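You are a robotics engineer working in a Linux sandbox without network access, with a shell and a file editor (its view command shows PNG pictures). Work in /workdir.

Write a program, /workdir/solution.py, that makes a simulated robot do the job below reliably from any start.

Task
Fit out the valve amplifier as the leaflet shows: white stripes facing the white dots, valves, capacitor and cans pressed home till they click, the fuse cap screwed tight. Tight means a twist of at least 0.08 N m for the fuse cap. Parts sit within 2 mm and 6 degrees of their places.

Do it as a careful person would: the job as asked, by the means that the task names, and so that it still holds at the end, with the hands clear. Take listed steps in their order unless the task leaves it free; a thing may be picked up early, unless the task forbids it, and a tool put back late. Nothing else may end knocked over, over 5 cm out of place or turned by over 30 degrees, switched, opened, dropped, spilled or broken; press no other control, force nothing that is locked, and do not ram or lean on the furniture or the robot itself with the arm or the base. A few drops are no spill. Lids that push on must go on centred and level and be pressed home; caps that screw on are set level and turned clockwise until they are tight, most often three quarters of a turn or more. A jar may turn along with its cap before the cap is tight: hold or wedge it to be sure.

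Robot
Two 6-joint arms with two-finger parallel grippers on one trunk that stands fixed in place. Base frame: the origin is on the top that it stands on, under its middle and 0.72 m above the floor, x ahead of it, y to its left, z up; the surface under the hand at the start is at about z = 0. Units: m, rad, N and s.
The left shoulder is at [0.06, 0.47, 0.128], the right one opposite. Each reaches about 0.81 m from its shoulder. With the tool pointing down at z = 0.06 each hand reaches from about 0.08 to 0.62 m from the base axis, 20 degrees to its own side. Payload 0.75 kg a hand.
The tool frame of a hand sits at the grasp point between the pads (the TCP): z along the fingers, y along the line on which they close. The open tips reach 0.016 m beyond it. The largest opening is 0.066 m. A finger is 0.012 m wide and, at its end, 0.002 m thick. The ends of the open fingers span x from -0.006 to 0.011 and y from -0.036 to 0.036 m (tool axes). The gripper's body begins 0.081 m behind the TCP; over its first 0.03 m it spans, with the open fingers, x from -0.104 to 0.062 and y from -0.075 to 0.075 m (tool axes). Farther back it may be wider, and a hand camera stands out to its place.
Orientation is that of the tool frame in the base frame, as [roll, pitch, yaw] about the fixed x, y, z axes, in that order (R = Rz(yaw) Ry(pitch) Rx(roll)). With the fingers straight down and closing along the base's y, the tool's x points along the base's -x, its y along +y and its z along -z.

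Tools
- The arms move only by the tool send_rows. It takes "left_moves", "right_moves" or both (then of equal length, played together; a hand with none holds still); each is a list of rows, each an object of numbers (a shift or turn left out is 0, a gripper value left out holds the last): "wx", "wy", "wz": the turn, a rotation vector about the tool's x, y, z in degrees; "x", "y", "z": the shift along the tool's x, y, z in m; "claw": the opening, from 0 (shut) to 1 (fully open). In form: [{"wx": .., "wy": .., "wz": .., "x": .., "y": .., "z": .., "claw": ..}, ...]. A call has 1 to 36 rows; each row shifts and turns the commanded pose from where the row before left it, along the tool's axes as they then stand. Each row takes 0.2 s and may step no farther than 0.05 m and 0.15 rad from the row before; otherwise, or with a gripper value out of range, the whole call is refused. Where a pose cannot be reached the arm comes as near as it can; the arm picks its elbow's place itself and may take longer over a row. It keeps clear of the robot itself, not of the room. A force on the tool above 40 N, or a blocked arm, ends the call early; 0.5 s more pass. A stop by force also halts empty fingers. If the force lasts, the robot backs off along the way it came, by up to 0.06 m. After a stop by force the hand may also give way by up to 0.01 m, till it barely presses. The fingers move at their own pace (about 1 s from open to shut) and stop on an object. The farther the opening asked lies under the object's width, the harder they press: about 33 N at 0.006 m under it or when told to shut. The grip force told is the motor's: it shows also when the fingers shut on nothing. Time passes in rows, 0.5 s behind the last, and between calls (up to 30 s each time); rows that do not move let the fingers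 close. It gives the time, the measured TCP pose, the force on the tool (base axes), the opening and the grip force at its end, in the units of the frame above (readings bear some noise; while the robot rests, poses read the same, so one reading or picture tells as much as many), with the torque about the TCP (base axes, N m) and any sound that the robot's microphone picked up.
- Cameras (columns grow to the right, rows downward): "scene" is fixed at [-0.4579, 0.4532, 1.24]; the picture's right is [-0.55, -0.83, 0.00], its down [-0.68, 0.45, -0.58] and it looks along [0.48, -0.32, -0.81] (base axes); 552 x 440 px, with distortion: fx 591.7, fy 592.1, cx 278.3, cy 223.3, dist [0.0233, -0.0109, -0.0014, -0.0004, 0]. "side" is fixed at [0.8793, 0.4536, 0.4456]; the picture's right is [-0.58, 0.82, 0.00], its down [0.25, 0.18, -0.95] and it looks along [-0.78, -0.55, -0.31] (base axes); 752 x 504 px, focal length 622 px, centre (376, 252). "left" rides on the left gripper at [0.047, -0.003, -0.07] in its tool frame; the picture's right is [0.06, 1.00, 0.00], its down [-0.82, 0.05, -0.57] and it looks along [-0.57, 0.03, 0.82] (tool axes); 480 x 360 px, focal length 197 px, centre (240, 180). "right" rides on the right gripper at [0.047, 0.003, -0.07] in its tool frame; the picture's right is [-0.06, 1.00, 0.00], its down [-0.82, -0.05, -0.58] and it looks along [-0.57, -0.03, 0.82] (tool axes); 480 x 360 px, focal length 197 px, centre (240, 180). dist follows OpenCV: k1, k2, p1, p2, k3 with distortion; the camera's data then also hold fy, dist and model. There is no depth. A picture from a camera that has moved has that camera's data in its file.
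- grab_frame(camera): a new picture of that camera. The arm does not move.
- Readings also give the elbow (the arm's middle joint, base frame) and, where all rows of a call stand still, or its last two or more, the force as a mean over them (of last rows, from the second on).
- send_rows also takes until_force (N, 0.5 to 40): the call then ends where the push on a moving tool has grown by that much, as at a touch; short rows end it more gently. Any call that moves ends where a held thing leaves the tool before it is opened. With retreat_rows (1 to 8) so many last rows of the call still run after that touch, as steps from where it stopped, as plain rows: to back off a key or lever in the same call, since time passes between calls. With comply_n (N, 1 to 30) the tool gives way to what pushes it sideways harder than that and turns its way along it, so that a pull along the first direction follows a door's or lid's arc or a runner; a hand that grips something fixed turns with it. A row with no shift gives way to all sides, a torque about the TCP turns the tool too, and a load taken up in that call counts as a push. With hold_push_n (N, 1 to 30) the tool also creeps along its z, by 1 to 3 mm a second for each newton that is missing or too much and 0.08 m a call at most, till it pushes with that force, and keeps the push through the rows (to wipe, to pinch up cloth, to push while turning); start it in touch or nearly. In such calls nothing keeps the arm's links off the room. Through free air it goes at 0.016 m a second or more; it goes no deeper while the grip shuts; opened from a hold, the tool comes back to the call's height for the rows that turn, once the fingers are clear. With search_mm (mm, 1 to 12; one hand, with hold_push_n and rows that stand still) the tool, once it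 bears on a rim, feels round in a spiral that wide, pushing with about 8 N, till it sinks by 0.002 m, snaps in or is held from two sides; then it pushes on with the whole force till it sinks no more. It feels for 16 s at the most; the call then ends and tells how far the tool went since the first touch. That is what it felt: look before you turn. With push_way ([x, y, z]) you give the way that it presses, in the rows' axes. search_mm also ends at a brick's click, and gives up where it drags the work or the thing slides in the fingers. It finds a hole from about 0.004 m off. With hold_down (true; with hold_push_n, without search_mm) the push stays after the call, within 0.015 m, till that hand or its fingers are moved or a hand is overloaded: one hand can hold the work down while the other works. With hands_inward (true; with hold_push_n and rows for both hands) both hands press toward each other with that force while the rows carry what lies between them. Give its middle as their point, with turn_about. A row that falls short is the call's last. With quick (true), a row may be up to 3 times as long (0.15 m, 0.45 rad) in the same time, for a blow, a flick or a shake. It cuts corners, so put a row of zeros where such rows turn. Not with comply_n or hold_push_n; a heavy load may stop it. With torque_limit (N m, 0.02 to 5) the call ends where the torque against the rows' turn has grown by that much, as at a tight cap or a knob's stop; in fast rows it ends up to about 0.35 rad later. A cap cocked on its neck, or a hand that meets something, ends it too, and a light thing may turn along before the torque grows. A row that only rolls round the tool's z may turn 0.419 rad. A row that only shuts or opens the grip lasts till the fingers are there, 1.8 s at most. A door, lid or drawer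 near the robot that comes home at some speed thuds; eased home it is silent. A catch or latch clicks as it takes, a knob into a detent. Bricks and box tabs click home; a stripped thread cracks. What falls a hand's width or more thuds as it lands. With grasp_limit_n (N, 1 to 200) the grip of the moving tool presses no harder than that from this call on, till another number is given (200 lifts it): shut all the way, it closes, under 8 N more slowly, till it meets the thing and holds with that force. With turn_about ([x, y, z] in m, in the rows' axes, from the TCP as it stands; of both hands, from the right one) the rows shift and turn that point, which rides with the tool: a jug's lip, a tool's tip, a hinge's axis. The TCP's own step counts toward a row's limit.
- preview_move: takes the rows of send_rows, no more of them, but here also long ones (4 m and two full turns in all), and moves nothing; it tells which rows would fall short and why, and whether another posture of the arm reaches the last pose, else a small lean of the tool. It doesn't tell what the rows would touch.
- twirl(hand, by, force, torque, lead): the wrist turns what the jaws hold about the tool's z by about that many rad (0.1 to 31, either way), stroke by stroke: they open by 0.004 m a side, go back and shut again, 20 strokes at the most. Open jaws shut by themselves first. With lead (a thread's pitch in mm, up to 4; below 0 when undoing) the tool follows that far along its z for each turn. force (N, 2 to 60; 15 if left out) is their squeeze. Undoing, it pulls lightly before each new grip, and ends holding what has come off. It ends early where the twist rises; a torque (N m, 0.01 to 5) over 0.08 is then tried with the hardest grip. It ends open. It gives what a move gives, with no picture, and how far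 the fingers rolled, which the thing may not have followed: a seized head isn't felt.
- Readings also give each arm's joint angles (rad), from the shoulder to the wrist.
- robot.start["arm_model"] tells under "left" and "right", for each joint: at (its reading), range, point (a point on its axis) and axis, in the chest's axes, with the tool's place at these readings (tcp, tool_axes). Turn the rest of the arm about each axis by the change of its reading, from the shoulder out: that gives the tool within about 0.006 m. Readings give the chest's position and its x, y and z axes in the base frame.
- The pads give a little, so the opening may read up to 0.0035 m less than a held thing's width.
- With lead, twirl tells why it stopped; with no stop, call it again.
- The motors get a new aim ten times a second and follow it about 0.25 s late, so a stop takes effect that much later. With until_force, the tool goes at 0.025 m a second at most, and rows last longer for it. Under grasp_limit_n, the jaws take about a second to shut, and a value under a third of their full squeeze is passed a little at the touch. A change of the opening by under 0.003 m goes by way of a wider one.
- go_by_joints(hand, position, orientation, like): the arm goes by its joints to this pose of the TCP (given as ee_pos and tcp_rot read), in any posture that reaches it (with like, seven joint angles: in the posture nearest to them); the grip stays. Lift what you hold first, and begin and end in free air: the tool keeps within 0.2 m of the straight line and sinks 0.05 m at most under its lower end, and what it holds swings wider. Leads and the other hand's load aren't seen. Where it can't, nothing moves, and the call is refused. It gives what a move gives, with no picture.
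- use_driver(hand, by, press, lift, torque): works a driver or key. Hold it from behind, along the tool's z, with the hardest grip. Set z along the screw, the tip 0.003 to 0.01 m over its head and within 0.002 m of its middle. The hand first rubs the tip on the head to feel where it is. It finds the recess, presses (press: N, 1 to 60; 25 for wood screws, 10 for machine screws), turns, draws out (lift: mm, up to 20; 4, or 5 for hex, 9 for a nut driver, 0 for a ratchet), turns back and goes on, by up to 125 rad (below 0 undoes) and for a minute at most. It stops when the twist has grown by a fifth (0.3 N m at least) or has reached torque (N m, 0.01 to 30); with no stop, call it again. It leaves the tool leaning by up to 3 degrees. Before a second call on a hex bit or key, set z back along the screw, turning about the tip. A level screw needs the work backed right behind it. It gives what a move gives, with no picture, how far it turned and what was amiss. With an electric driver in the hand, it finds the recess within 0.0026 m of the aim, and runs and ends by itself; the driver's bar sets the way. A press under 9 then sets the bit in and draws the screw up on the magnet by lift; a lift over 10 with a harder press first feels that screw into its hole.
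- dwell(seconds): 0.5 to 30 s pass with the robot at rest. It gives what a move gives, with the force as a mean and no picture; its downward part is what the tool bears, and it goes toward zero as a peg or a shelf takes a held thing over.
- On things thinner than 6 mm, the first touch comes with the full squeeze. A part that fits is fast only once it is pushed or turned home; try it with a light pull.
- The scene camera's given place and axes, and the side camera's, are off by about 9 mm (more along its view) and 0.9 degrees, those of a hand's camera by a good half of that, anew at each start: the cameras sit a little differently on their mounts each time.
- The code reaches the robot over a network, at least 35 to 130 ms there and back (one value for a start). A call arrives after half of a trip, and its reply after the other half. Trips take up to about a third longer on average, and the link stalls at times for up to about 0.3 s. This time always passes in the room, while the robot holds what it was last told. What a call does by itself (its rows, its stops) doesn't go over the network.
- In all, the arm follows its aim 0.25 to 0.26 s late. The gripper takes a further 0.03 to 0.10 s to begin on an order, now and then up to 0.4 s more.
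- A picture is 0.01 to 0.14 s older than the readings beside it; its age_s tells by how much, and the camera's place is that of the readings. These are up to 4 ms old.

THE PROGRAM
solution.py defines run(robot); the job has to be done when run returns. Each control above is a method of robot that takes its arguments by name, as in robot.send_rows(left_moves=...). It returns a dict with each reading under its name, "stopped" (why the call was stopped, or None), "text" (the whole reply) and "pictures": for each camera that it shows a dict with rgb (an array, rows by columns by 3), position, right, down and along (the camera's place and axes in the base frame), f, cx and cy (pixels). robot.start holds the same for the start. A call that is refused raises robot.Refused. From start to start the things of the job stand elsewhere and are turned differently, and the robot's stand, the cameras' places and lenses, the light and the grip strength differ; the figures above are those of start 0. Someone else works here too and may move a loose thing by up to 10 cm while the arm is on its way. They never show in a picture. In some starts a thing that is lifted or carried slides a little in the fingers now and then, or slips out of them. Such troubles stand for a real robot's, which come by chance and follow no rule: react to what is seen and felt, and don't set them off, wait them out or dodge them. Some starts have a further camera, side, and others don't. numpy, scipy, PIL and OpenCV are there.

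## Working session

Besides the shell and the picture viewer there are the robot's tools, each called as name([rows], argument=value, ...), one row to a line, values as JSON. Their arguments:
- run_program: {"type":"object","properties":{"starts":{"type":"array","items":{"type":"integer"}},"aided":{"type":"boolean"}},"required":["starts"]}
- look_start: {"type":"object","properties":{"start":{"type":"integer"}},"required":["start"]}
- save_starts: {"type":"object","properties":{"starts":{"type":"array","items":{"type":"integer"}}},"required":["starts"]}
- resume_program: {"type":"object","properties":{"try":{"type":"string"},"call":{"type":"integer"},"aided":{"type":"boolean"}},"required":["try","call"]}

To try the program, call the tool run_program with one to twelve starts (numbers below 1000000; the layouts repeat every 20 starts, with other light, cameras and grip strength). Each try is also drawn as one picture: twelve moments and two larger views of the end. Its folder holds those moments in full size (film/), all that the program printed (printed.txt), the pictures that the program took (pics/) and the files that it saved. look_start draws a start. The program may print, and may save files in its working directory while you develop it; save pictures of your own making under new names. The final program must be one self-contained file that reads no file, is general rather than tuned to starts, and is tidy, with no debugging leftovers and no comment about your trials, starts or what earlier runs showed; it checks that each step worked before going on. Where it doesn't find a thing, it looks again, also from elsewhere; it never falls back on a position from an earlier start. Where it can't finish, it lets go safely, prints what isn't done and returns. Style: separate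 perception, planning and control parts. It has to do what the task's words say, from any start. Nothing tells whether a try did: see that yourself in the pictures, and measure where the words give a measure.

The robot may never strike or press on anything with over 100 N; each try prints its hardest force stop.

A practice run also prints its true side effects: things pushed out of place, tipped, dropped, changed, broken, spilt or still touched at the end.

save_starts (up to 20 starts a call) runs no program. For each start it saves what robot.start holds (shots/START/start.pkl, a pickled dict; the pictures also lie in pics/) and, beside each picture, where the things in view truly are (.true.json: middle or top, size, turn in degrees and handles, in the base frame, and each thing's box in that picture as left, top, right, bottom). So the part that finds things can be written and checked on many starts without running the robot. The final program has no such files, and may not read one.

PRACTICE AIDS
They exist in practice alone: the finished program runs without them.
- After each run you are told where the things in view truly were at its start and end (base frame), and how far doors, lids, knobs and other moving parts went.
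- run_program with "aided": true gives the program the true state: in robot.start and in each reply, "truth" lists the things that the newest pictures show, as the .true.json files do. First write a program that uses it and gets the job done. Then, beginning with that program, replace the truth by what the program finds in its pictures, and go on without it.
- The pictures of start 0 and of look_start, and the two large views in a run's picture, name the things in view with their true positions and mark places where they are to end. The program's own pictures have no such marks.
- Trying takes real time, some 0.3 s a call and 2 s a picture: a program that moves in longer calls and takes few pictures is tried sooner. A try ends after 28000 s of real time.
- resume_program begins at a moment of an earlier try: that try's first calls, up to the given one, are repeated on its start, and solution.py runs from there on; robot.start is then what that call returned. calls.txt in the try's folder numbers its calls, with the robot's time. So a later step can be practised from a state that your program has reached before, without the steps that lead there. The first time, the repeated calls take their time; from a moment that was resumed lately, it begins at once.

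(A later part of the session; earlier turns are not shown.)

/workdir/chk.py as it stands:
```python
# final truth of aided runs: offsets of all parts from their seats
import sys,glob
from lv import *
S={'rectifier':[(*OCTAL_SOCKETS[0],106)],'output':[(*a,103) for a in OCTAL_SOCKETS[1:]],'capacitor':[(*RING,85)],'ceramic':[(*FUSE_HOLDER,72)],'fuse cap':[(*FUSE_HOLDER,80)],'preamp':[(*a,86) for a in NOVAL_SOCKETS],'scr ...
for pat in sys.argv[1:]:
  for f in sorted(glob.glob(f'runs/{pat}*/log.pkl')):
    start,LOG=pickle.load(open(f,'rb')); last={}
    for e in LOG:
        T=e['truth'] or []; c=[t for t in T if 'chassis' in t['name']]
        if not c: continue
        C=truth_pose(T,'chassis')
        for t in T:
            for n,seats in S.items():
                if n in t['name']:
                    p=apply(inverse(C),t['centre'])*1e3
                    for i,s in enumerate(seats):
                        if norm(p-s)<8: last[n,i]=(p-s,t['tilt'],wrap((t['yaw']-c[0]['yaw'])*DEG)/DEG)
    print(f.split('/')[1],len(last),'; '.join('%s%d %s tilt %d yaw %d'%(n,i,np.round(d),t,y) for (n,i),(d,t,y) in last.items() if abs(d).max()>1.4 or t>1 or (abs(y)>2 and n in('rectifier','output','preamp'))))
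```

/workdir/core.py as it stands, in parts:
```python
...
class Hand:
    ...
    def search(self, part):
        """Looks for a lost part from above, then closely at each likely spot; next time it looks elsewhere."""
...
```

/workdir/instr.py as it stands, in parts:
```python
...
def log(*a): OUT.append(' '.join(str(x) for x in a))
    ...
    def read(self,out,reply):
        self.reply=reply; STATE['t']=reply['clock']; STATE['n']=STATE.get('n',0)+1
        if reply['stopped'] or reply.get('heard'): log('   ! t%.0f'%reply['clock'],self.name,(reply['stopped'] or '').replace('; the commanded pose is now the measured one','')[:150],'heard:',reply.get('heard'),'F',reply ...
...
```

run_program(starts=[731604,488226,915348,264811,650973,372054,809135,547216,193697,428578,976419,305740], aided=true)

```text
start 731604: the program ran to its end; ended at 837 s after 520 calls; force stops 0; side effects: none; picture: runs/022_start731604/film.png
truly, at the start (base frame, m): amplifier chassis middle [0.241, -0.053, 0.058], turned -101.0 degrees; ceramic fuse middle [0.246, 0.207, 0.025], turned -95.0 degrees; rectifier valve middle [0.388, 0.274, 0.059], turned -55.0 degrees; output valve middle [0.381, 0.194, 0.056], turned -150.0 degrees; output valve middle [0.321, 0.28, 0.056], turned -70.0 degrees; smoothing capacitor middle [0.313, 0.201, 0.038], turned -95.0 degrees; fuse cap middle [0.253, 0.286, 0.022], turned -95.0 degrees; preamp valve middle [0.252, -0.284, 0.037], turned -91.0 degrees; preamp valve middle [0.318, -0.285, 0.037], turned -91.0 degrees; preamp valve middle [0.384, -0.286, 0.037], turned -91.0 degrees; screening can middle [0.251, -0.352, 0.041], turned -91.0 degrees; screening can middle [0.317, -0.353, 0.041], turned -91.0 degrees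; screening can middle [0.383, -0.354, 0.041], turned -91.0 degrees; large valve board middle [0.317, 0.24, 0.012], turned -95.0 degrees; small valve board middle [0.318, -0.319, 0.009], turned -91.0 degrees; amplifier leaflet middle [0.569, -0.421, 0.133], turned -95.0 degrees
truly, at the end (base frame, m): amplifier chassis middle [0.241, -0.053, 0.058], turned -101.0 degrees; rectifier valve middle [0.291, -0.006, 0.106], turned -101.0 degrees; output valve middle [0.28, -0.061, 0.103], turned -101.0 degrees; output valve middle [0.269, -0.116, 0.103], turned -101.0 degrees; smoothing capacitor middle [0.216, 0.017, 0.086], turned -101.0 degrees; fuse cap middle [0.228, 0.078, 0.08], turned -98.0 degrees; preamp valve middle [0.203, -0.046, 0.086], turned -101.0 degrees; preamp valve middle [0.193, -0.101, 0.086], turned -101.0 degrees; preamp valve middle [0.182, -0.156, 0.086], turned -101.0 degrees; screening can middle [0.203, -0.046, 0.088], turned -102.0 degrees; screening can middle [0.193, -0.101, 0.088], turned -101.0 degrees; screening can middle [0.182, -0.156, 0.088], turned -101.0 degrees; small valve board middle [0.318, -0.32, 0.009], turned -91.0 degrees; large valve board middle [0.314, 0.243, 0.012], turned -95.0 degrees; amplifier leaflet middle [0.569, -0.421, 0.133], turned -95.0 degrees
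The amplifier is fitted out.

start 488226: the program ran to its end; ended at 719 s after 450 calls; force stops 0; side effects: none; picture: runs/022_start488226/film.png
truly, at the start (base frame, m): amplifier chassis middle [0.256, 0.002, 0.058], turned -81.0 degrees; ceramic fuse middle [0.181, 0.242, 0.025], turned -87.0 degrees; rectifier valve middle [0.312, 0.329, 0.059], turned -47.0 degrees; output valve middle [0.317, 0.249, 0.056], turned -142.0 degrees; output valve middle [0.244, 0.325, 0.056], turned -62.0 degrees; smoothing capacitor middle [0.249, 0.246, 0.038], turned -87.0 degrees; fuse cap middle [0.176, 0.322, 0.022], turned -87.0 degrees; preamp valve middle [0.194, -0.236, 0.037], turned -90.0 degrees; preamp valve middle [0.26, -0.236, 0.037], turned -90.0 degrees; preamp valve middle [0.326, -0.236, 0.037], turned -90.0 degrees; screening can middle [0.194, -0.304, 0.041], turned -90.0 degrees; screening can middle [0.26, -0.304, 0.041], turned -90.0 degrees; screening can middle [0.326, -0.304, 0.041], turned -90.0 degrees; small valve board middle [0.26, -0.27, 0.009], turned -90.0 degrees; large valve board middle [0.247, 0.285, 0.012], turned -87.0 degrees; amplifier leaflet middle [0.487, -0.461, 0.133], turned -88.0 degrees
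truly, at the end (base frame, m): amplifier chassis middle [0.256, 0.002, 0.058], turned -81.0 degrees; ceramic fuse middle [0.199, 0.121, 0.072], turned -81.0 degrees; rectifier valve middle [0.287, 0.063, 0.106], turned -82.0 degrees; output valve middle [0.295, 0.008, 0.103], turned -81.0 degrees; output valve middle [0.304, -0.048, 0.103], turned -81.0 degrees; smoothing capacitor middle [0.209, 0.059, 0.085], turned -82.0 degrees; fuse cap middle [0.199, 0.121, 0.08], turned -77.0 degrees; preamp valve middle [0.218, -0.004, 0.086], turned -81.0 degrees; preamp valve middle [0.226, -0.059, 0.086], turned -81.0 degrees; preamp valve middle [0.235, -0.115, 0.086], turned -81.0 degrees; screening can middle [0.218, -0.004, 0.088], turned -82.0 degrees; screening can middle [0.226, -0.059, 0.088], turned -81.0 degrees; screening can middle [0.235, -0.115, 0.088], turned -81.0 degrees; large valve board middle [0.245, 0.287, 0.012], turned -87.0 degrees; small valve board middle [0.259, -0.272, 0.009], turned -89.0 degrees; amplifier leaflet middle [0.487, -0.461, 0.133], turned -88.0 degrees
The amplifier is fitted out.

start 915348: the program ran to its end; ended at 766 s after 490 calls; force stops 0; side effects: none; picture: runs/022_start915348/film.png
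truly, at the start (base frame, m): amplifier chassis middle [0.193, 0.007, 0.058], turned -100.0 degrees; ceramic fuse middle [0.188, 0.256, 0.025], turned -95.0 degrees; rectifier valve middle [0.33, 0.325, 0.059], turned -55.0 degrees; output valve middle [0.323, 0.245, 0.056], turned -150.0 degrees; output valve middle [0.262, 0.33, 0.056], turned -70.0 degrees; smoothing capacitor middle [0.256, 0.251, 0.038], turned -95.0 degrees; fuse cap middle [0.194, 0.336, 0.022], turned -95.0 degrees; preamp valve middle [0.194, -0.236, 0.037], turned -90.0 degrees; preamp valve middle [0.26, -0.236, 0.037], turned -90.0 degrees; preamp valve middle [0.326, -0.236, 0.037], turned -90.0 degrees; screening can middle [0.194, -0.304, 0.041], turned -90.0 degrees; screening can middle [0.26, -0.304, 0.041], turned -90.0 degrees; screening can middle [0.326, -0.304, 0.041], turned -90.0 degrees; large valve board middle [0.259, 0.29, 0.012], turned -95.0 degrees; small valve board middle [0.26, -0.27, 0.009], turned -90.0 degrees; amplifier leaflet middle [0.483, -0.453, 0.133], turned -89.0 degrees
truly, at the end (base frame, m): amplifier chassis middle [0.193, 0.007, 0.058], turned -100.0 degrees; ceramic fuse middle [0.176, 0.137, 0.072], turned -100.0 degrees; rectifier valve middle [0.242, 0.055, 0.106], turned -100.0 degrees; output valve middle [0.232, 0.0, 0.103], turned -100.0 degrees; output valve middle [0.223, -0.055, 0.103], turned -100.0 degrees; smoothing capacitor middle [0.166, 0.076, 0.086], turned -100.0 degrees; fuse cap middle [0.177, 0.138, 0.08], turned -98.0 degrees; preamp valve middle [0.155, 0.013, 0.086], turned -100.0 degrees; preamp valve middle [0.146, -0.042, 0.086], turned -100.0 degrees; preamp valve middle [0.136, -0.097, 0.086], turned -99.0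 degrees; screening can middle [0.155, 0.013, 0.088], turned -100.0 degrees; screening can middle [0.146, -0.042, 0.088], turned -99.0 degrees; screening can middle [0.136, -0.097, 0.088], turned -99.0 degrees; large valve board middle [0.259, 0.291, 0.012], turned -95.0 degrees; small valve board middle [0.258, -0.274, 0.009], turned -89.0 degrees; amplifier leaflet middle [0.483, -0.453, 0.133], turned -89.0 degrees
The amplifier is fitted out.

start 264811: the program ran to its end; ended at 780 s after 488 calls; force stops 0; side effects: none; picture: runs/022_start264811/film.png
truly, at the start (base frame, m): amplifier chassis middle [0.256, -0.002, 0.058], turned -85.0 degrees; ceramic fuse middle [0.189, 0.254, 0.025], turned -94.0 degrees; rectifier valve middle [0.331, 0.324, 0.059], turned -54.0 degrees; output valve middle [0.325, 0.244, 0.056], turned -149.0 degrees; output valve middle [0.263, 0.329, 0.056], turned -69.0 degrees; smoothing capacitor middle [0.257, 0.249, 0.038], turned -94.0 degrees; fuse cap middle [0.195, 0.334, 0.022], turned -94.0 degrees; preamp valve middle [0.204, -0.244, 0.037], turned -99.0 degrees; preamp valve middle [0.269, -0.255, 0.037], turned -99.0 degrees; preamp valve middle [0.334, -0.266, 0.037], turned -99.0 degrees; screening can middle [0.193, -0.311, 0.041], turned -99.0 degrees; screening can middle [0.258, -0.322, 0.041], turned -99.0 degrees; screening can middle [0.323, -0.333, 0.041], turned -99.0 degrees; large valve board middle [0.26, 0.289, 0.012], turned -94.0 degrees; small valve board middle [0.263, -0.288, 0.009], turned -99.0 degrees; amplifier leaflet middle [0.499, -0.456, 0.133], turned -92.0 degrees
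truly, at the end (base frame, m): amplifier chassis middle [0.256, -0.002, 0.058], turned -85.0 degrees; ceramic fuse middle [0.207, 0.12, 0.072], turned -85.0 degrees; rectifier valve middle [0.291, 0.058, 0.106], turned -85.0 degrees; output valve middle [0.296, 0.002, 0.103], turned -85.0 degrees; output valve middle [0.301, -0.054, 0.103], turned -84.0 degrees; smoothing capacitor middle [0.212, 0.059, 0.085], turned -85.0 degrees; fuse cap middle [0.207, 0.12, 0.08], turned -72.0 degrees; preamp valve middle [0.218, -0.005, 0.086], turned -85.0 degrees; preamp valve middle [0.223, -0.061, 0.086], turned -84.0 degrees; preamp valve middle [0.228, -0.117, 0.086], turned -84.0 degrees; screening can middle [0.218, -0.005, 0.088], turned -85.0 degrees; screening can middle [0.223, -0.061, 0.088], turned -85.0 degrees; screening can middle [0.228, -0.117, 0.088], turned -85.0 degrees; large valve board middle [0.256, 0.293, 0.012], turned -94.0 degrees; small valve board middle [0.263, -0.29, 0.009], turned -99.0 degrees; amplifier leaflet middle [0.499, -0.456, 0.133], turned -92.0 degrees
The amplifier is fitted out.

start 650973: the program ran to its end; ended at 736 s after 455 calls; force stops 0; side effects: none; picture: runs/022_start650973/film.png
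truly, at the start (base frame, m): amplifier chassis middle [0.19, 0.007, 0.058], turned -84.0 degrees; ceramic fuse middle [0.175, 0.25, 0.025], turned -90.0 degrees; rectifier valve middle [0.311, 0.33, 0.059], turned -50.0 degrees; output valve middle [0.311, 0.25, 0.056], turned -145.0 degrees; output valve middle [0.243, 0.33, 0.056], turned -65.0 degrees; smoothing capacitor middle [0.243, 0.25, 0.038], turned -90.0 degrees; fuse cap middle [0.175, 0.331, 0.022], turned -90.0 degrees; preamp valve middle [0.196, -0.239, 0.037], turned -96.0 degrees; preamp valve middle [0.261, -0.245, 0.037], turned -96.0 degrees; preamp valve middle [0.327, -0.252, 0.037], turned -96.0 degrees; screening can middle [0.189, -0.307, 0.041], turned -96.0 degrees; screening can middle [0.255, -0.313, 0.041], turned -96.0 degrees; screening can middle [0.32, -0.32, 0.041], turned -96.0 degrees; large valve board middle [0.243, 0.29, 0.012], turned -90.0 degrees; small valve board middle [0.258, -0.279, 0.009], turned -96.0 degrees; amplifier leaflet middle [0.501, -0.46, 0.133], turned -86.0 degrees
truly, at the end (base frame, m): amplifier chassis middle [0.19, 0.007, 0.058], turned -84.0 degrees; ceramic fuse middle [0.139, 0.128, 0.072], turned -84.0 degrees; rectifier valve middle [0.224, 0.067, 0.106], turned -84.0 degrees; output valve middle [0.23, 0.011, 0.103], turned -84.0 degrees; output valve middle [0.236, -0.045, 0.103], turned -84.0 degrees; smoothing capacitor middle [0.146, 0.066, 0.085], turned -84.0 degrees; fuse cap middle [0.139, 0.128, 0.08], turned -81.0 degrees; preamp valve middle [0.152, 0.003, 0.086], turned -84.0 degrees; preamp valve middle [0.158, -0.053, 0.086], turned -84.0 degrees; preamp valve middle [0.164, -0.109, 0.086], turned -84.0 degrees; screening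 can middle [0.152, 0.003, 0.088], turned -85.0 degrees; screening can middle [0.158, -0.053, 0.088], turned -78.0 degrees; screening can middle [0.164, -0.109, 0.088], turned -83.0 degrees; large valve board middle [0.242, 0.291, 0.012], turned -89.0 degrees; small valve board middle [0.255, -0.283, 0.009], turned -95.0 degrees; amplifier leaflet middle [0.501, -0.46, 0.133], turned -86.0 degrees
The amplifier is fitted out.

start 372054: the program ran to its end; ended at 800 s after 509 calls; force stops 0; side effects: none; picture: runs/022_start372054/film.png
truly, at the start (base frame, m): amplifier chassis middle [0.234, -0.012, 0.058], turned -87.0 degrees; ceramic fuse middle [0.176, 0.25, 0.025], turned -97.0 degrees; rectifier valve middle [0.32, 0.313, 0.059], turned -57.0 degrees; output valve middle [0.311, 0.234, 0.056], turned -152.0 degrees; output valve middle [0.253, 0.321, 0.056], turned -72.0 degrees; smoothing capacitor middle [0.243, 0.242, 0.038], turned -97.0 degrees; fuse cap middle [0.185, 0.329, 0.022], turned -97.0 degrees; preamp valve middle [0.199, -0.237, 0.037], turned -90.0 degrees; preamp valve middle [0.265, -0.237, 0.037], turned -90.0 degrees; preamp valve middle [0.331, -0.237, 0.037], turned -90.0 degrees; screening can middle [0.199, -0.305, 0.041], turned -90.0 degrees; screening can middle [0.265, -0.305, 0.041], turned -90.0 degrees; screening can middle [0.331, -0.305, 0.041], turned -90.0 degrees; large valve board middle [0.248, 0.282, 0.012], turned -97.0 degrees; small valve board middle [0.265, -0.271, 0.009], turned -90.0 degrees; amplifier leaflet middle [0.501, -0.425, 0.133], turned -87.0 degrees
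truly, at the end (base frame, m): amplifier chassis middle [0.234, -0.012, 0.058], turned -87.0 degrees; rectifier valve middle [0.272, 0.046, 0.106], turned -87.0 degrees; output valve middle [0.274, -0.01, 0.103], turned -87.0 degrees; output valve middle [0.277, -0.066, 0.103], turned -87.0 degrees; smoothing capacitor middle [0.193, 0.05, 0.085], turned -87.0 degrees; fuse cap middle [0.19, 0.112, 0.08], turned -85.0 degrees; preamp valve middle [0.196, -0.014, 0.086], turned -87.0 degrees; preamp valve middle [0.199, -0.07, 0.086], turned -88.0 degrees; preamp valve middle [0.202, -0.126, 0.086], turned -87.0 degrees; screening can middle [0.196, -0.014, 0.088], turned -88.0 degrees; screening can middle [0.199, -0.07, 0.088], turned -87.0 degrees; screening can middle [0.202, -0.126, 0.088], turned -86.0 degrees; large valve board middle [0.247, 0.283, 0.012], turned -97.0 degrees; small valve board middle [0.261, -0.275, 0.009], turned -88.0 degrees; amplifier leaflet middle [0.501, -0.425, 0.133], turned -87.0 degrees
The amplifier is fitted out.

start 809135: the program ran to its end; ended at 870 s after 564 calls; force stops 0; side effects: none; picture: runs/022_start809135/film.png
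truly, at the start (base frame, m): amplifier chassis middle [0.227, -0.082, 0.058], turned -89.0 degrees; ceramic fuse middle [0.187, 0.15, 0.025], turned -90.0 degrees; rectifier valve middle [0.323, 0.229, 0.059], turned -50.0 degrees; output valve middle [0.323, 0.149, 0.056], turned -145.0 degrees; output valve middle [0.255, 0.229, 0.056], turned -65.0 degrees; smoothing capacitor middle [0.255, 0.149, 0.038], turned -90.0 degrees; fuse cap middle [0.187, 0.23, 0.022], turned -90.0 degrees; preamp valve middle [0.212, -0.331, 0.037], turned -109.0 degrees; preamp valve middle [0.275, -0.352, 0.037], turned -109.0 degrees; preamp valve middle [0.337, -0.373, 0.037], turned -109.0 degrees; screening can middle [0.191, -0.396, 0.041], turned -109.0 degrees; screening can middle [0.253, -0.417, 0.041], turned -109.0 degrees; screening can middle [0.316, -0.438, 0.041], turned -109.0 degrees; large valve board middle [0.255, 0.189, 0.012], turned -90.0 degrees; small valve board middle [0.264, -0.384, 0.009], turned -109.0 degrees; amplifier leaflet middle [0.53, -0.445, 0.133], turned -92.0 degrees
truly, at the end (base frame, m): amplifier chassis middle [0.227, -0.082, 0.058], turned -89.0 degrees; ceramic fuse middle [0.187, 0.044, 0.072], turned -89.0 degrees; rectifier valve middle [0.266, -0.025, 0.106], turned -90.0 degrees; output valve middle [0.267, -0.081, 0.103], turned -89.0 degrees; output valve middle [0.268, -0.137, 0.103], turned -89.0 degrees; smoothing capacitor middle [0.188, -0.018, 0.085], turned -89.0 degrees; fuse cap middle [0.187, 0.044, 0.08], turned -85.0 degrees; preamp valve middle [0.189, -0.082, 0.086], turned -89.0 degrees; preamp valve middle [0.19, -0.138, 0.086], turned -89.0 degrees; preamp valve middle [0.19, -0.194, 0.086], turned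 -89.0 degrees; screening can middle [0.189, -0.082, 0.088], turned -89.0 degrees; screening can middle [0.19, -0.138, 0.088], turned -78.0 degrees; screening can middle [0.19, -0.194, 0.088], turned -89.0 degrees; small valve board middle [0.26, -0.387, 0.009], turned -107.0 degrees; large valve board middle [0.255, 0.19, 0.012], turned -91.0 degrees; amplifier leaflet middle [0.53, -0.445, 0.133], turned -92.0 degrees
The amplifier is fitted out.

start 547216: the program ran to its end; ended at 742 s after 454 calls; force stops 0; side effects: none; picture: runs/022_start547216/film.png
truly, at the start (base frame, m): amplifier chassis middle [0.219, 0.008, 0.058], turned -99.0 degrees; rectifier valve middle [0.324, 0.338, 0.059], turned -47.0 degrees; output valve middle [0.329, 0.258, 0.056], turned -142.0 degrees; output valve middle [0.256, 0.334, 0.056], turned -62.0 degrees; smoothing capacitor middle [0.261, 0.254, 0.038], turned -87.0 degrees; fuse cap middle [0.188, 0.329, 0.022], turned -87.0 degrees; preamp valve middle [0.207, -0.243, 0.037], turned -101.0 degrees; preamp valve middle [0.271, -0.256, 0.037], turned -101.0 degrees; preamp valve middle [0.336, -0.269, 0.037], turned -101.0 degrees; screening can middle [0.193, -0.31, 0.041], turned -101.0 degrees; screening can middle [0.258, -0.323, 0.041], turned -101.0 degrees; screening can middle [0.323, -0.336, 0.041], turned -101.0 degrees; large valve board middle [0.258, 0.294, 0.012], turned -87.0 degrees; small valve board middle [0.265, -0.29, 0.009], turned -101.0 degrees; amplifier leaflet middle [0.499, -0.389, 0.133], turned -90.0 degrees
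truly, at the end (base frame, m): amplifier chassis middle [0.219, 0.008, 0.058], turned -99.0 degrees; rectifier valve middle [0.268, 0.056, 0.106], turned -99.0 degrees; output valve middle [0.259, 0.001, 0.103], turned -99.0 degrees; output valve middle [0.25, -0.054, 0.103], turned -99.0 degrees; smoothing capacitor middle [0.193, 0.076, 0.086], turned -105.0 degrees; fuse cap middle [0.202, 0.138, 0.08], turned -98.0 degrees; preamp valve middle [0.182, 0.014, 0.086], turned -99.0 degrees; preamp valve middle [0.173, -0.041, 0.086], turned -99.0 degrees; preamp valve middle [0.163, -0.097, 0.086], turned -92.0 degrees; screening can middle [0.182, 0.014, 0.088], turned -100.0 degrees; screening can middle [0.173, -0.041, 0.088], turned -99.0 degrees; screening can middle [0.163, -0.097, 0.088], turned -99.0 degrees; large valve board middle [0.257, 0.295, 0.012], turned -87.0 degrees; small valve board middle [0.259, -0.295, 0.009], turned -100.0 degrees; amplifier leaflet middle [0.499, -0.389, 0.133], turned -90.0 degrees
The amplifier is fitted out.

start 193697: the program ran to its end; ended at 732 s after 480 calls; force stops 0; side effects: none; picture: runs/022_start193697/film.png
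truly, at the start (base frame, m): amplifier chassis middle [0.17, 0.004, 0.058], turned -80.0 degrees; ceramic fuse middle [0.192, 0.24, 0.025], turned -90.0 degrees; rectifier valve middle [0.328, 0.32, 0.059], turned -50.0 degrees; output valve middle [0.328, 0.24, 0.056], turned -145.0 degrees; output valve middle [0.26, 0.32, 0.056], turned -65.0 degrees; smoothing capacitor middle [0.26, 0.24, 0.038], turned -90.0 degrees; fuse cap middle [0.192, 0.32, 0.022], turned -90.0 degrees; preamp valve middle [0.202, -0.241, 0.037], turned -88.0 degrees; preamp valve middle [0.267, -0.238, 0.037], turned -88.0 degrees; preamp valve middle [0.333, -0.236, 0.037], turned -88.0 degrees; screening can middle [0.204, -0.309, 0.041], turned -88.0 degrees; screening can middle [0.27, -0.306, 0.041], turned -88.0 degrees; screening can middle [0.336, -0.304, 0.041], turned -88.0 degrees; small valve board middle [0.269, -0.272, 0.009], turned -88.0 degrees; large valve board middle [0.26, 0.28, 0.012], turned -90.0 degrees; amplifier leaflet middle [0.499, -0.424, 0.133], turned -89.0 degrees
truly, at the end (base frame, m): amplifier chassis middle [0.17, 0.004, 0.058], turned -80.0 degrees; ceramic fuse middle [0.112, 0.121, 0.072], turned -81.0 degrees; rectifier valve middle [0.2, 0.066, 0.106], turned -81.0 degrees; output valve middle [0.21, 0.011, 0.103], turned -81.0 degrees; output valve middle [0.219, -0.044, 0.103], turned -81.0 degrees; smoothing capacitor middle [0.122, 0.061, 0.086], turned -86.0 degrees; fuse cap middle [0.112, 0.122, 0.08], turned -79.0 degrees; preamp valve middle [0.133, -0.002, 0.086], turned -80.0 degrees; preamp valve middle [0.142, -0.057, 0.086], turned -80.0 degrees; preamp valve middle [0.152, -0.113, 0.086], turned -80.0 degrees; screening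 can middle [0.133, -0.002, 0.088], turned -81.0 degrees; screening can middle [0.142, -0.057, 0.088], turned -80.0 degrees; screening can middle [0.152, -0.113, 0.088], turned -80.0 degrees; large valve board middle [0.258, 0.282, 0.012], turned -90.0 degrees; small valve board middle [0.267, -0.275, 0.009], turned -87.0 degrees; amplifier leaflet middle [0.499, -0.424, 0.133], turned -89.0 degrees
The amplifier is fitted out.

start 428578: the program ran to its end; ended at 757 s after 472 calls; force stops 0; side effects: none; picture: runs/022_start428578/film.png
truly, at the start (base frame, m): amplifier chassis middle [0.242, 0.005, 0.058], turned -98.0 degrees; ceramic fuse middle [0.192, 0.24, 0.025], turned -90.0 degrees; rectifier valve middle [0.328, 0.32, 0.059], turned -50.0 degrees; output valve middle [0.328, 0.24, 0.056], turned -145.0 degrees; output valve middle [0.26, 0.32, 0.056], turned -65.0 degrees; smoothing capacitor middle [0.26, 0.24, 0.038], turned -90.0 degrees; fuse cap middle [0.192, 0.32, 0.022], turned -90.0 degrees; preamp valve middle [0.194, -0.236, 0.037], turned -90.0 degrees; preamp valve middle [0.26, -0.236, 0.037], turned -90.0 degrees; preamp valve middle [0.326, -0.236, 0.037], turned -90.0 degrees; screening can middle [0.194, -0.304, 0.041], turned -90.0 degrees; screening can middle [0.26, -0.304, 0.041], turned -90.0 degrees; screening can middle [0.326, -0.304, 0.041], turned -90.0 degrees; small valve board middle [0.26, -0.27, 0.009], turned -90.0 degrees; large valve board middle [0.26, 0.28, 0.012], turned -90.0 degrees; amplifier leaflet middle [0.509, -0.394, 0.133], turned -96.0 degrees
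truly, at the end (base frame, m): amplifier chassis middle [0.242, 0.005, 0.058], turned -98.0 degrees; ceramic fuse middle [0.222, 0.135, 0.072], turned -98.0 degrees; rectifier valve middle [0.289, 0.055, 0.106], turned -99.0 degrees; output valve middle [0.282, -0.001, 0.103], turned -98.0 degrees; output valve middle [0.274, -0.056, 0.103], turned -98.0 degrees; smoothing capacitor middle [0.213, 0.074, 0.085], turned -98.0 degrees; fuse cap middle [0.222, 0.135, 0.08], turned -98.0 degrees; preamp valve middle [0.204, 0.01, 0.086], turned -98.0 degrees; preamp valve middle [0.196, -0.045, 0.086], turned -98.0 degrees; preamp valve middle [0.188, -0.1, 0.086], turned -97.0 degrees; screening can middle [0.204, 0.01, 0.088], turned -99.0 degrees; screening can middle [0.196, -0.045, 0.088], turned -99.0 degrees; screening can middle [0.188, -0.1, 0.088], turned -98.0 degrees; large valve board middle [0.259, 0.281, 0.012], turned -91.0 degrees; small valve board middle [0.259, -0.272, 0.009], turned -89.0 degrees; amplifier leaflet middle [0.509, -0.394, 0.133], turned -96.0 degrees
The amplifier is fitted out.

start 976419: the program ran to its end; ended at 780 s after 504 calls; force stops 0; side effects: none; picture: runs/022_start976419/film.png
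truly, at the start (base frame, m): amplifier chassis middle [0.21, 0.0, 0.058], turned -105.0 degrees; ceramic fuse middle [0.188, 0.241, 0.025], turned -91.0 degrees; rectifier valve middle [0.324, 0.319, 0.059], turned -51.0 degrees; output valve middle [0.324, 0.239, 0.056], turned -146.0 degrees; output valve middle [0.256, 0.32, 0.056], turned -66.0 degrees; smoothing capacitor middle [0.256, 0.24, 0.038], turned -91.0 degrees; fuse cap middle [0.188, 0.321, 0.022], turned -91.0 degrees; preamp valve middle [0.194, -0.236, 0.037], turned -90.0 degrees; preamp valve middle [0.26, -0.236, 0.037], turned -90.0 degrees; preamp valve middle [0.326, -0.236, 0.037], turned -90.0 degrees; screening can middle [0.194, -0.304, 0.041], turned -90.0 degrees; screening can middle [0.26, -0.304, 0.041], turned -90.0 degrees; screening can middle [0.326, -0.304, 0.041], turned -90.0 degrees; small valve board middle [0.26, -0.27, 0.009], turned -90.0 degrees; large valve board middle [0.256, 0.28, 0.012], turned -91.0 degrees; amplifier leaflet middle [0.503, -0.401, 0.133], turned -95.0 degrees
truly, at the end (base frame, m): amplifier chassis middle [0.21, 0.0, 0.058], turned -105.0 degrees; rectifier valve middle [0.263, 0.043, 0.106], turned -105.0 degrees; output valve middle [0.248, -0.011, 0.103], turned -105.0 degrees; output valve middle [0.233, -0.065, 0.103], turned -105.0 degrees; smoothing capacitor middle [0.19, 0.071, 0.086], turned -105.0 degrees; fuse cap middle [0.207, 0.131, 0.08], turned -78.0 degrees; preamp valve middle [0.173, 0.01, 0.086], turned -105.0 degrees; preamp valve middle [0.158, -0.044, 0.086], turned -88.0 degrees; preamp valve middle [0.143, -0.098, 0.086], turned -105.0 degrees; screening can middle [0.173, 0.01, 0.088], turned -97.0 degrees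; screening can middle [0.158, -0.044, 0.088], turned -105.0 degrees; screening can middle [0.143, -0.098, 0.088], turned -105.0 degrees; large valve board middle [0.253, 0.282, 0.012], turned -90.0 degrees; small valve board middle [0.259, -0.271, 0.009], turned -90.0 degrees; amplifier leaflet middle [0.503, -0.401, 0.133], turned -95.0 degrees
Setback: the fuse cap isn't where it was.
The amplifier is fitted out.

start 305740: the program ran to its end; ended at 736 s after 475 calls; force stops 0; side effects: none; picture: runs/022_start305740/film.png
truly, at the start (base frame, m): amplifier chassis middle [0.189, -0.002, 0.058], turned -98.0 degrees; ceramic fuse middle [0.142, 0.24, 0.025], turned -90.0 degrees; rectifier valve middle [0.278, 0.32, 0.059], turned -50.0 degrees; output valve middle [0.278, 0.24, 0.056], turned -145.0 degrees; output valve middle [0.21, 0.32, 0.056], turned -65.0 degrees; smoothing capacitor middle [0.21, 0.24, 0.038], turned -90.0 degrees; fuse cap middle [0.142, 0.32, 0.022], turned -90.0 degrees; preamp valve middle [0.147, -0.245, 0.037], turned -87.0 degrees; preamp valve middle [0.212, -0.241, 0.037], turned -87.0 degrees; preamp valve middle [0.278, -0.238, 0.037], turned -87.0 degrees; screening can middle [0.15, -0.313, 0.041], turned -87.0 degrees; screening can middle [0.216, -0.309, 0.041], turned -87.0 degrees; screening can middle [0.282, -0.306, 0.041], turned -87.0 degrees; amplifier leaflet middle [0.453, -0.352, 0.133], turned -86.0 degrees; small valve board middle [0.214, -0.275, 0.009], turned -87.0 degrees; large valve board middle [0.21, 0.28, 0.012], turned -90.0 degrees
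truly, at the end (base frame, m): amplifier chassis middle [0.189, -0.002, 0.058], turned -98.0 degrees; ceramic fuse middle [0.169, 0.128, 0.072], turned -98.0 degrees; rectifier valve middle [0.236, 0.048, 0.106], turned -98.0 degrees; output valve middle [0.228, -0.008, 0.103], turned -98.0 degrees; output valve middle [0.22, -0.063, 0.103], turned -98.0 degrees; smoothing capacitor middle [0.16, 0.067, 0.085], turned -98.0 degrees; fuse cap middle [0.169, 0.128, 0.08], turned -96.0 degrees; preamp valve middle [0.151, 0.004, 0.086], turned -98.0 degrees; preamp valve middle [0.143, -0.052, 0.086], turned -98.0 degrees; preamp valve middle [0.135, -0.107, 0.086], turned -98.0 degrees; screening can middle [0.151, 0.004, 0.088], turned -98.0 degrees; screening can middle [0.143, -0.052, 0.088], turned -90.0 degrees; screening can middle [0.135, -0.107, 0.088], turned -98.0 degrees; large valve board middle [0.208, 0.282, 0.012], turned -90.0 degrees; small valve board middle [0.213, -0.278, 0.009], turned -86.0 degrees; amplifier leaflet middle [0.453, -0.352, 0.133], turned -86.0 degrees
The amplifier is fitted out.
```

```bash
cd /workdir; python3 chk.py 022; python3 sm.py $(ls runs | grep ^022) | cut -c1-170 | head -150
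```

```text
022_start193697 12 
022_start264811 12 
022_start305740 12 
022_start372054 12 
022_start428578 12 
022_start488226 12 
022_start547216 12 capacitor0 [1. 2. 1.] tilt 2 yaw -6; preamp2 [ 0. -1. -0.] tilt 0 yaw 6
022_start650973 12 
022_start731604 12 
022_start809135 12 
022_start915348 12 
022_start976419 12 preamp1 [-0. -1. -0.] tilt 0 yaw 17
##### 022_start193697
##### 022_start264811
== t185 left carry waiting output valve
      stripe -10.1 (0.46)
##### 022_start305740
== t179 left insert waiting output valve
      stripe 6.9 (0.50)
##### 022_start372054
##### 022_start428578
== t91 left carry rectifier
  [12] t94 chassis 0.82/677 mm [-17.   10.1  -6.3] deg [1.7 3.5 1.4]
##### 022_start488226
##### 022_start547216
== t132 left carry middle output valve
      stripe 12.3 (0.44)
##### 022_start650973
##### 022_start731604
##### 022_start809135
== t122 right pick rectifier
  [15] t126 chassis 0.73/677 mm [ -6.9 -10.   -2.9] deg [-2.   4.5  1.7]
== t192 left carry waiting output valve
      stripe 6.0 (0.29)
== t756 right pick can
  [87] t760 small board 0.76/426 mm [12.4  7.7 -2.2] deg [ 2.1 -3.6 -0.5]
== t772 right carry middle can
        T screening can [0.188, -0.143, 0.164] yaw -78.0 tilt 5 (309 mm)
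  [89] t776 chassis 0.74/714 mm [-11.3  -0.5   3.8] deg [-1.1  3.3 -0.2]
== t830 right carry right can
        T screening can [0.19, -0.197, 0.167] yaw -89.0 tilt 5 (299 mm)
  [95] t833 chassis 0.73/605 mm [-10.8   2.4   7. ] deg [-0.4  3.4 -0.1]
##### 022_start915348
== t312 left carry fuse
      fuse held 0.76/20 mm [ 0.4  4.9 -1.7] deg [ 5.7 -0.2 -0. ]
== t315 left insert fuse
        T ceramic fuse [0.173, 0.141, 0.105] yaw -100.0 tilt 6 (28 mm)
      fuse held 0.78/19 mm [-0.5 -3.1  0.2] deg [-4.6  0.3  0. ]
##### 022_start976419
== t178 left carry waiting output valve
      stripe -12.4 (0.36)
== t334 left pick fuse cap
        T fuse cap [0.218, 0.263, 0.022] yaw -66.0 tilt 0 (68 mm)
      fuse cap stands 0.30/51 mm [2.7 3.  0. ] deg [-0.  0.  0.]
TROUBLE t343 the fuse cap isn't where it was
== t346 left search fuse cap
      fuse cap stands 0.76/44 mm [ 6.8 -1.9  0. ] deg [0. 0. 0.]
      fuse cap stands 0.34/53 mm [-2.5  4.1 -0. ] deg [ 0. -0.  0.]
      fuse cap stands 0.61/45 mm [-20.4  12.1  -0. ] deg [ 0. -0.  0.]
      fuse cap stands 0.21/53 mm [-2.6  0.4 -0. ] deg [-0. -0.  0.]
      fuse cap stands 0.23/53 mm [-2.5  0.5  0. ] deg [-0. -0.  0.]
      fuse cap stands 0.00/0 mm [-0. -0.  0.] deg [0. 0. 0.]
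      fuse cap stands 0.00/0 mm [ 0. -0.  0.] deg [0. 0. 0.]
      fuse cap stands 0.72/45 mm [-4.5 10.   0. ] deg [-0. -0.  0.]
      fuse cap stands 0.82/52 mm [10.9  3.5  0. ] deg [0. 0. 0.]
      fuse cap stands 0.68/38 mm [-1.8 20.2  0. ] deg [-0. -0.  0.]
      fuse cap stands 0.54/47 mm [ 9.7 22.4  0. ] deg [-0.  0.  0.]
      fuse cap stands 0.53/33 mm [23.2 -2.8  0. ] deg [0. 0. 0.]
      fuse cap stands 0.32/52 mm [ 6.5 14.5  0. ] deg [-0.  0. -0.]
      fuse cap stands 0.10/38 mm [-2.4  5.3  0. ] deg [-0. -0.  0.]
      fuse cap stands 0.54/33 mm [18.7 21.6  0. ] deg [-0.  0.  0.]
      fuse cap stands 0.23/53 mm [ 0.2  1.2 -0. ] deg [0. 0. 0.]
      fuse cap stands 0.82/52 mm [ 1.  25.8  0. ] deg [-0. -0.  0.]
== t525 right carry left preamp valve
        T preamp valve [0.179, 0.016, 0.174] yaw -106.0 tilt 5 (287 mm)
```

```bash
cd /workdir; awk '/pick capacitor/,/pick fuse$/' runs/022_start547216/log.txt | cut -c1-170; grep -h -A0 "foot end" runs/022*/log.txt runs/019*/log.txt | wc -l; for f in runs/019*/log.txt runs/022*/log.txt; do awk '/insert capacitor/,/let_go/' $f | grep -E "foot end|T smooth" | tail -2 | tr '\n' ' ' | cut -c1-200; echo; done
```

```text
== t245 left pick capacitor
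  [31] t247 large board 0.85/515 mm [-0.7 -2.   0.5] deg [1.  0.8 0.2]
      capacitor stands 0.85/139 mm [ 0. -0. -0.] deg [-0.  0.  0.]
  [32] t252 large board 0.86/406 mm [ 0.4 -1.  -0. ] deg [-0.1 -0.2 -0.2]
      capacitor stands 0.87/141 mm [-0. -0.  0.] deg [-0.  0.  0.]
== t257 left carry capacitor
        T smoothing capacitor [0.189, 0.076, 0.169] yaw -104.0 tilt 2 (232 mm)
  [33] t261 chassis 0.79/659 mm [1.5 2.1 0.6] deg [-0.5 -0.8 -0.2]
      capacitor held 0.85/95 mm [ 0.  -0.3 -0.8] deg [-0.1  0.   0. ]
== t261 left insert capacitor
        T smoothing capacitor [0.191, 0.076, 0.108] yaw -104.0 tilt 0 (61 mm)
  [34] t266 chassis 0.73/549 mm [-0.5 -0.  -0.2] deg [-0.   0.  -0.1]
      capacitor held 0.83/95 mm [ 0.1 -0.1  0. ] deg [-0.  -0.1 -0. ]
      foot >feed t266 mm [ 1.3 -0.7 22.6] deg [-0.2 -0.1  0. ]
         step [ 0.2 -0.1 19.2] F [-0.4, -0.4, 1.4]
         step [-0.6 -0.4 16.1] F [0.8, -1.2, 1.2]
         step [-0.3  0.4 14.9] F [-0.3, 1.3, 1.2]
         step [ 0.8 -0.7 11.3] F [0.4, -1.6, 1.2]
         step [ 0.3 -0.5  9.3] F [-0.8, -1.5, 4.4]
         step [ 0.1 -0.6  7.9] F [-0.4, 0.3, 5.6]
         step [ 0.  -0.6  5.8] F [-1.2, 1.1, 8.7]
         step [ 0.1 -0.3  5. ] F [-0.5, 3.2, 11.3]
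         step [0.7 1.6 3.8] F [-1.1, 3.6, 13.1]
   ! t278 left  heard: snap F [-1.8, 1.5, 12.3] Tz 0.02 w 33.7 p [0.1892, 0.0654, 0.1105]
         step [0.8 1.8 0.1] F [-1.8, 1.5, 12.3]
      foot feed> t278 mm [0.8 1.8 0.1] deg [ 0.3 -0.3  0.1]
        T smoothing capacitor [0.193, 0.076, 0.086] yaw -105.0 tilt 2 (22 mm)
  [35] t278 chassis 0.71/536 mm [ 0.2 -0.1 -0.3] deg [-0.1 -0.1 -0.1]
      capacitor held 0.87/84 mm [-0.5 -2.2  0.4] deg [-2.7  0.8  0. ]
      foot end t278 mm [ 0.2 -0.6  0.9] deg [-2.2  0.6  0.2]
== t278 left let_go capacitor
== t283 left pick fuse
595
        T smoothing capacitor [0.211, -0.026, 0.085] yaw -96.0 tilt 0 (23 mm)       foot end t426 mm [ 0.1 -0.3  0.1] deg [-0.1  0.  -0.1] 

        T smoothing capacitor [0.202, -0.027, 0.085] yaw -92.0 tilt 0 (24 mm)       foot end t426 mm [ 1.  -2.1  0.7] deg [-1.7 -0.7 -0.6] 

        T smoothing capacitor [0.125, 0.051, 0.086] yaw -81.0 tilt 1 (22 mm)       foot end t317 mm [ 0.8 -1.5  1.9] deg [-1.1  0.4  0.2] 

        T smoothing capacitor [0.13, 0.055, 0.086] yaw -82.0 tilt 0 (22 mm)       foot end t326 mm [ 0.1 -0.2  1.4] deg [-0.   0.1 -0.3] 

        T smoothing capacitor [0.146, 0.014, 0.086] yaw -85.0 tilt 0 (22 mm)       foot end t366 mm [ 0.  -0.3  1.1] deg [-0.1  0.2  0.1] 

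        T smoothing capacitor [0.202, 0.008, 0.085] yaw -96.0 tilt 0 (21 mm)       foot end t413 mm [ 0.  -0.9  0.5] deg [-1.   0.1 -0.1] 

        T smoothing capacitor [0.189, 0.073, 0.085] yaw -90.0 tilt 1 (19 mm)       foot end t339 mm [ 0.2 -0.5  0.5] deg [-0.7 -0.3 -0.2] 

        T smoothing capacitor [0.19, 0.071, 0.086] yaw -105.0 tilt 1 (21 mm)       foot end t319 mm [ 0.1 -0.3  0.8] deg [ 0.3  0.1 -0.1] 

        T smoothing capacitor [0.16, 0.067, 0.086] yaw -98.0 tilt 1 (24 mm)       foot end t331 mm [ 0.  -0.4  1.5] deg [ 0.1  0.2 -0. ] 

        T smoothing capacitor [0.146, 0.063, 0.085] yaw -81.0 tilt 1 (21 mm)       foot end t317 mm [ 0.2 -0.2  0.5] deg [-0.3 -0.   0.2] 

        T smoothing capacitor [0.122, 0.061, 0.086] yaw -86.0 tilt 0 (17 mm)       foot end t274 mm [-0.1 -0.2  1.4] deg [ 0.   0.2 -0. ] 

        T smoothing capacitor [0.212, 0.058, 0.085] yaw -85.0 tilt 0 (22 mm)       foot end t292 mm [ 0.2 -0.1  0.3] deg [ 0.  -0.1 -0. ] 

        T smoothing capacitor [0.16, 0.067, 0.085] yaw -98.0 tilt 0 (25 mm)       foot end t276 mm [-0.3 -1.1  0.5] deg [-0.9  0.3 -0.1] 

        T smoothing capacitor [0.193, 0.05, 0.085] yaw -87.0 tilt 0 (24 mm)       foot end t332 mm [-0.2 -1.1  0.2] deg [-1.   0.4 -0.1] 

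        T smoothing capacitor [0.213, 0.074, 0.085] yaw -98.0 tilt 0 (24 mm)       foot end t278 mm [ 0.2 -0.4  0.3] deg [-0.1 -0.1 -0. ] 

        T smoothing capacitor [0.209, 0.059, 0.085] yaw -82.0 tilt 0 (26 mm)       foot end t271 mm [ 0.4 -0.9  0.5] deg [-0.6 -0.5 -0.1] 

        T smoothing capacitor [0.193, 0.076, 0.086] yaw -105.0 tilt 2 (22 mm)       foot end t278 mm [ 0.2 -0.6  0.9] deg [-2.2  0.6  0.2] 

        T smoothing capacitor [0.146, 0.066, 0.086] yaw -84.0 tilt 0 (24 mm)       foot end t281 mm [ 0.  -0.5  0.9] deg [-0.3  0.   0.2] 

        T smoothing capacitor [0.216, 0.017, 0.086] yaw -101.0 tilt 0 (21 mm)       foot end t367 mm [ 0.2 -0.4  1.5] deg [-0.6 -0.   0.2] 

        T smoothing capacitor [0.188, -0.018, 0.085] yaw -89.0 tilt 0 (19 mm)       foot end t380 mm [ 0.1 -0.2  0.2] deg [-0.1 -0.1 -0.1] 

        T smoothing capacitor [0.166, 0.077, 0.086] yaw -100.0 tilt 0 (21 mm)       foot end t294 mm [ 0.  -0.4  1.7] deg [-0.2  0.1 -0.2] 

        T smoothing capacitor [0.19, 0.071, 0.086] yaw -105.0 tilt 0 (23 mm)       foot end t284 mm [ 0.1 -0.4  1.1] deg [-0.6 -0.3 -0. ] 
```

```bash
cd /workdir; python3 - <<'E'
import re,glob,numpy as np
for f in sorted(glob.glob('runs/022*/log.txt')+glob.glob('runs/019*/log.txt')):
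    out=[];head=''
    for l in open(f):
        if l.startswith('=='): head=l; first=True
        m=re.search(r'(\w+) held ([\d.]+)/(\d+) mm \[(.*?)\] deg \[(.*?)\]',l)
        if m and 'carry' in head:
            d=np.array(m[4].split(),float); r=np.array(m[5].split(),float)
            out.append('%.1f'%d[2])
    print(f[5:21],' '.join(out))
E
```

```text
019_start10002/l -0.3 0.1 -0.4 0.6 0.9 1.4 0.1 -0.1 -3.0 0.2 0.3 0.1 1.2 -0.0 0.1 -0.5
019_start11005/l -0.2 -0.3 0.6 0.6 1.0 1.2 0.3 1.0 -0.7 0.4 0.8 -2.4 0.2 -0.1 0.2 1.4 -6.7 -0.3 -0.5 -0.9
019_start120003/ -0.2 1.2 0.8 0.7 0.1 0.4 0.4 -0.0 0.1 0.5 -0.3 -0.4 -0.7
019_start130007/ 0.1 0.7 0.6 -1.4 -0.0 -1.0 0.2 0.2 0.1 -0.2 -0.3 -0.1 -0.5
019_start140009/ -0.1 0.1 0.9 0.0 0.2 0.1 -0.4 0.1 0.3 0.5 0.6 0.3 0.2 0.1
019_start250010/ 0.2 -0.0 -0.2 1.0 -0.1 0.9 0.0 -0.1 0.6 0.8 -0.0 1.2 0.1 0.0 -0.2
019_start360012/ -0.0 0.8 0.7 1.0 0.4 -0.2 0.2 0.0 0.1 0.6 -0.2 -0.8 -0.3
019_start7019/lo 0.1 1.0 0.2 0.2 0.2 3.1 0.2 -0.2 0.4 -2.7 -0.4 -1.0 -0.6
019_start8000/lo 0.2 0.8 0.5 1.1 0.3 0.6 0.3 -0.0 0.3 0.6 -0.0 0.2 0.1
019_start9001/lo 0.3 0.6 0.9 1.4 -0.1 0.1 0.6 0.2 -0.0 0.4 0.3 -0.1 -0.4
022_start193697/ -0.1 0.9 1.0 1.1 -1.0 -0.3 -0.8 0.1 0.5 0.4 0.2 0.0 -0.1
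022_start264811/ 0.5 1.1 0.6 1.1 -0.0 -0.3 -0.1 0.4 0.2 0.9 -0.6 -0.4 -0.0
022_start305740/ -0.3 1.1 0.9 1.0 0.3 0.4 -0.2 0.2 0.0 0.3 -0.2 -0.1 -0.1
022_start372054/ -0.1 0.6 1.8 0.7 1.2 -0.1 0.7 0.7 0.0 0.0 0.4 -0.6 -0.4 -0.6
022_start428578/ 0.2 1.0 1.2 0.8 0.3 -0.3 0.6 -0.1 -0.0 1.3 0.4 -0.1 -0.4
022_start488226/ 0.1 0.7 1.0 1.3 0.2 -0.4 0.8 0.1 0.3 0.6 0.0 -0.1 -0.1
022_start547216/ 0.1 0.7 0.1 1.0 -0.8 -0.4 0.2 0.0 0.2 0.8 -0.1 -0.1 -0.2
022_start650973/ -0.2 0.9 1.1 0.8 -0.0 -0.0 0.7 0.4 0.5 0.5 -0.6 -1.0 -0.6
022_start731604/ 0.6 0.5 0.5 1.3 1.6 0.2 1.2 0.1 -0.1 0.9 -0.1 0.1 1.0 0.4 -0.0 -0.3 -0.6
022_start809135/ 1.2 -0.3 1.3 1.3 1.1 -0.2 0.5 -0.6 0.5 -0.1 0.5 0.6 0.2 -0.1 0.8
022_start915348/ 0.0 1.0 0.7 1.0 0.0 -0.2 -1.7 -0.1 0.2 0.3 0.9 0.2 -0.1 -0.0
022_start976419/ -0.5 1.1 0.0 1.1 0.1 -0.1 0.6 0.4 0.6 0.5 -0.5 -0.1 -0.5
```

```bash
cd /workdir; python3 - <<'E'
import ast,re,collections
s=open('core.py').read(); t=ast.parse(s)
names=collections.Counter(re.findall(r'[A-Za-z_]\w*',s))
defs=set()
for n in ast.walk(t):
    if isinstance(n,(ast.FunctionDef,ast.ClassDef)): defs.add(n.name)
    if isinstance(n,ast.Name) and isinstance(n.ctx,ast.Store): defs.add(n.id)
    if isinstance(n,ast.Attribute) and isinstance(n.ctx,ast.Store): defs.add(n.attr)
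    if isinstance(n,ast.arg): defs.add(n.arg)
print([d for d in defs if names[d]<2])
for i,l in enumerate(s.split('\n'),1):
    if len(l)>120: print(i,len(l))
print([ (m.start(), s[m.start()-60:m.start()+20]) for m in re.finditer(r'[^\n]\n\n?# ----+\n# [A-Z]',s)].__len__(), s.count('\n\n\n\n'))
E
cat dbg.py | head -20
```

```text
['wrap', 'run']
420 122
627 122
1300 124
3 1
# ---- development helpers -------------------------------------------------
import pickle, time
np.set_printoptions(suppress=True)
def show(m):
    v=to_twist(m); return 'mm %s deg %s'%(np.round(v[:3]*1e3,1),np.round(np.degrees(v[3:]),1))
def overlay(view,things,scale=2,gamma=0.7,hide=()):
    pic=view.picture
    im=((pic.rgb[...,::-1]/255.)**gamma*255).astype(np.uint8); im=cv2.resize(im,None,fx=scale,fy=scale,interpolation=cv2.INTER_CUBIC)
    if things:
        P,_=visible_edges(list(things),list(hide),view.camera[:3,3]); q=apply(inverse(view.camera),P); q=q[q[:,2]>0.005]; u=pic.project(q); u=u[pic.shows(u)]
        for p in u: cv2.circle(im,tuple(np.round((p+.5)*scale-.5).astype(int).tolist()),1 if scale>2 else 0,(0,255,0),-1)
    return im[::-1,::-1].copy()
def truth_pose(truth,name):
    t=[t for t in truth if name in t['name']][0]; return flat(t['centre'][0],t['centre'][1],np.radians(t['yaw']))
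def down(x,y,z,yaw=0,pitch=0):
    return shift(x,y,z)@turn(z=yaw*DEG)@turn(y=pitch*DEG)@turn(y=np.pi)
```

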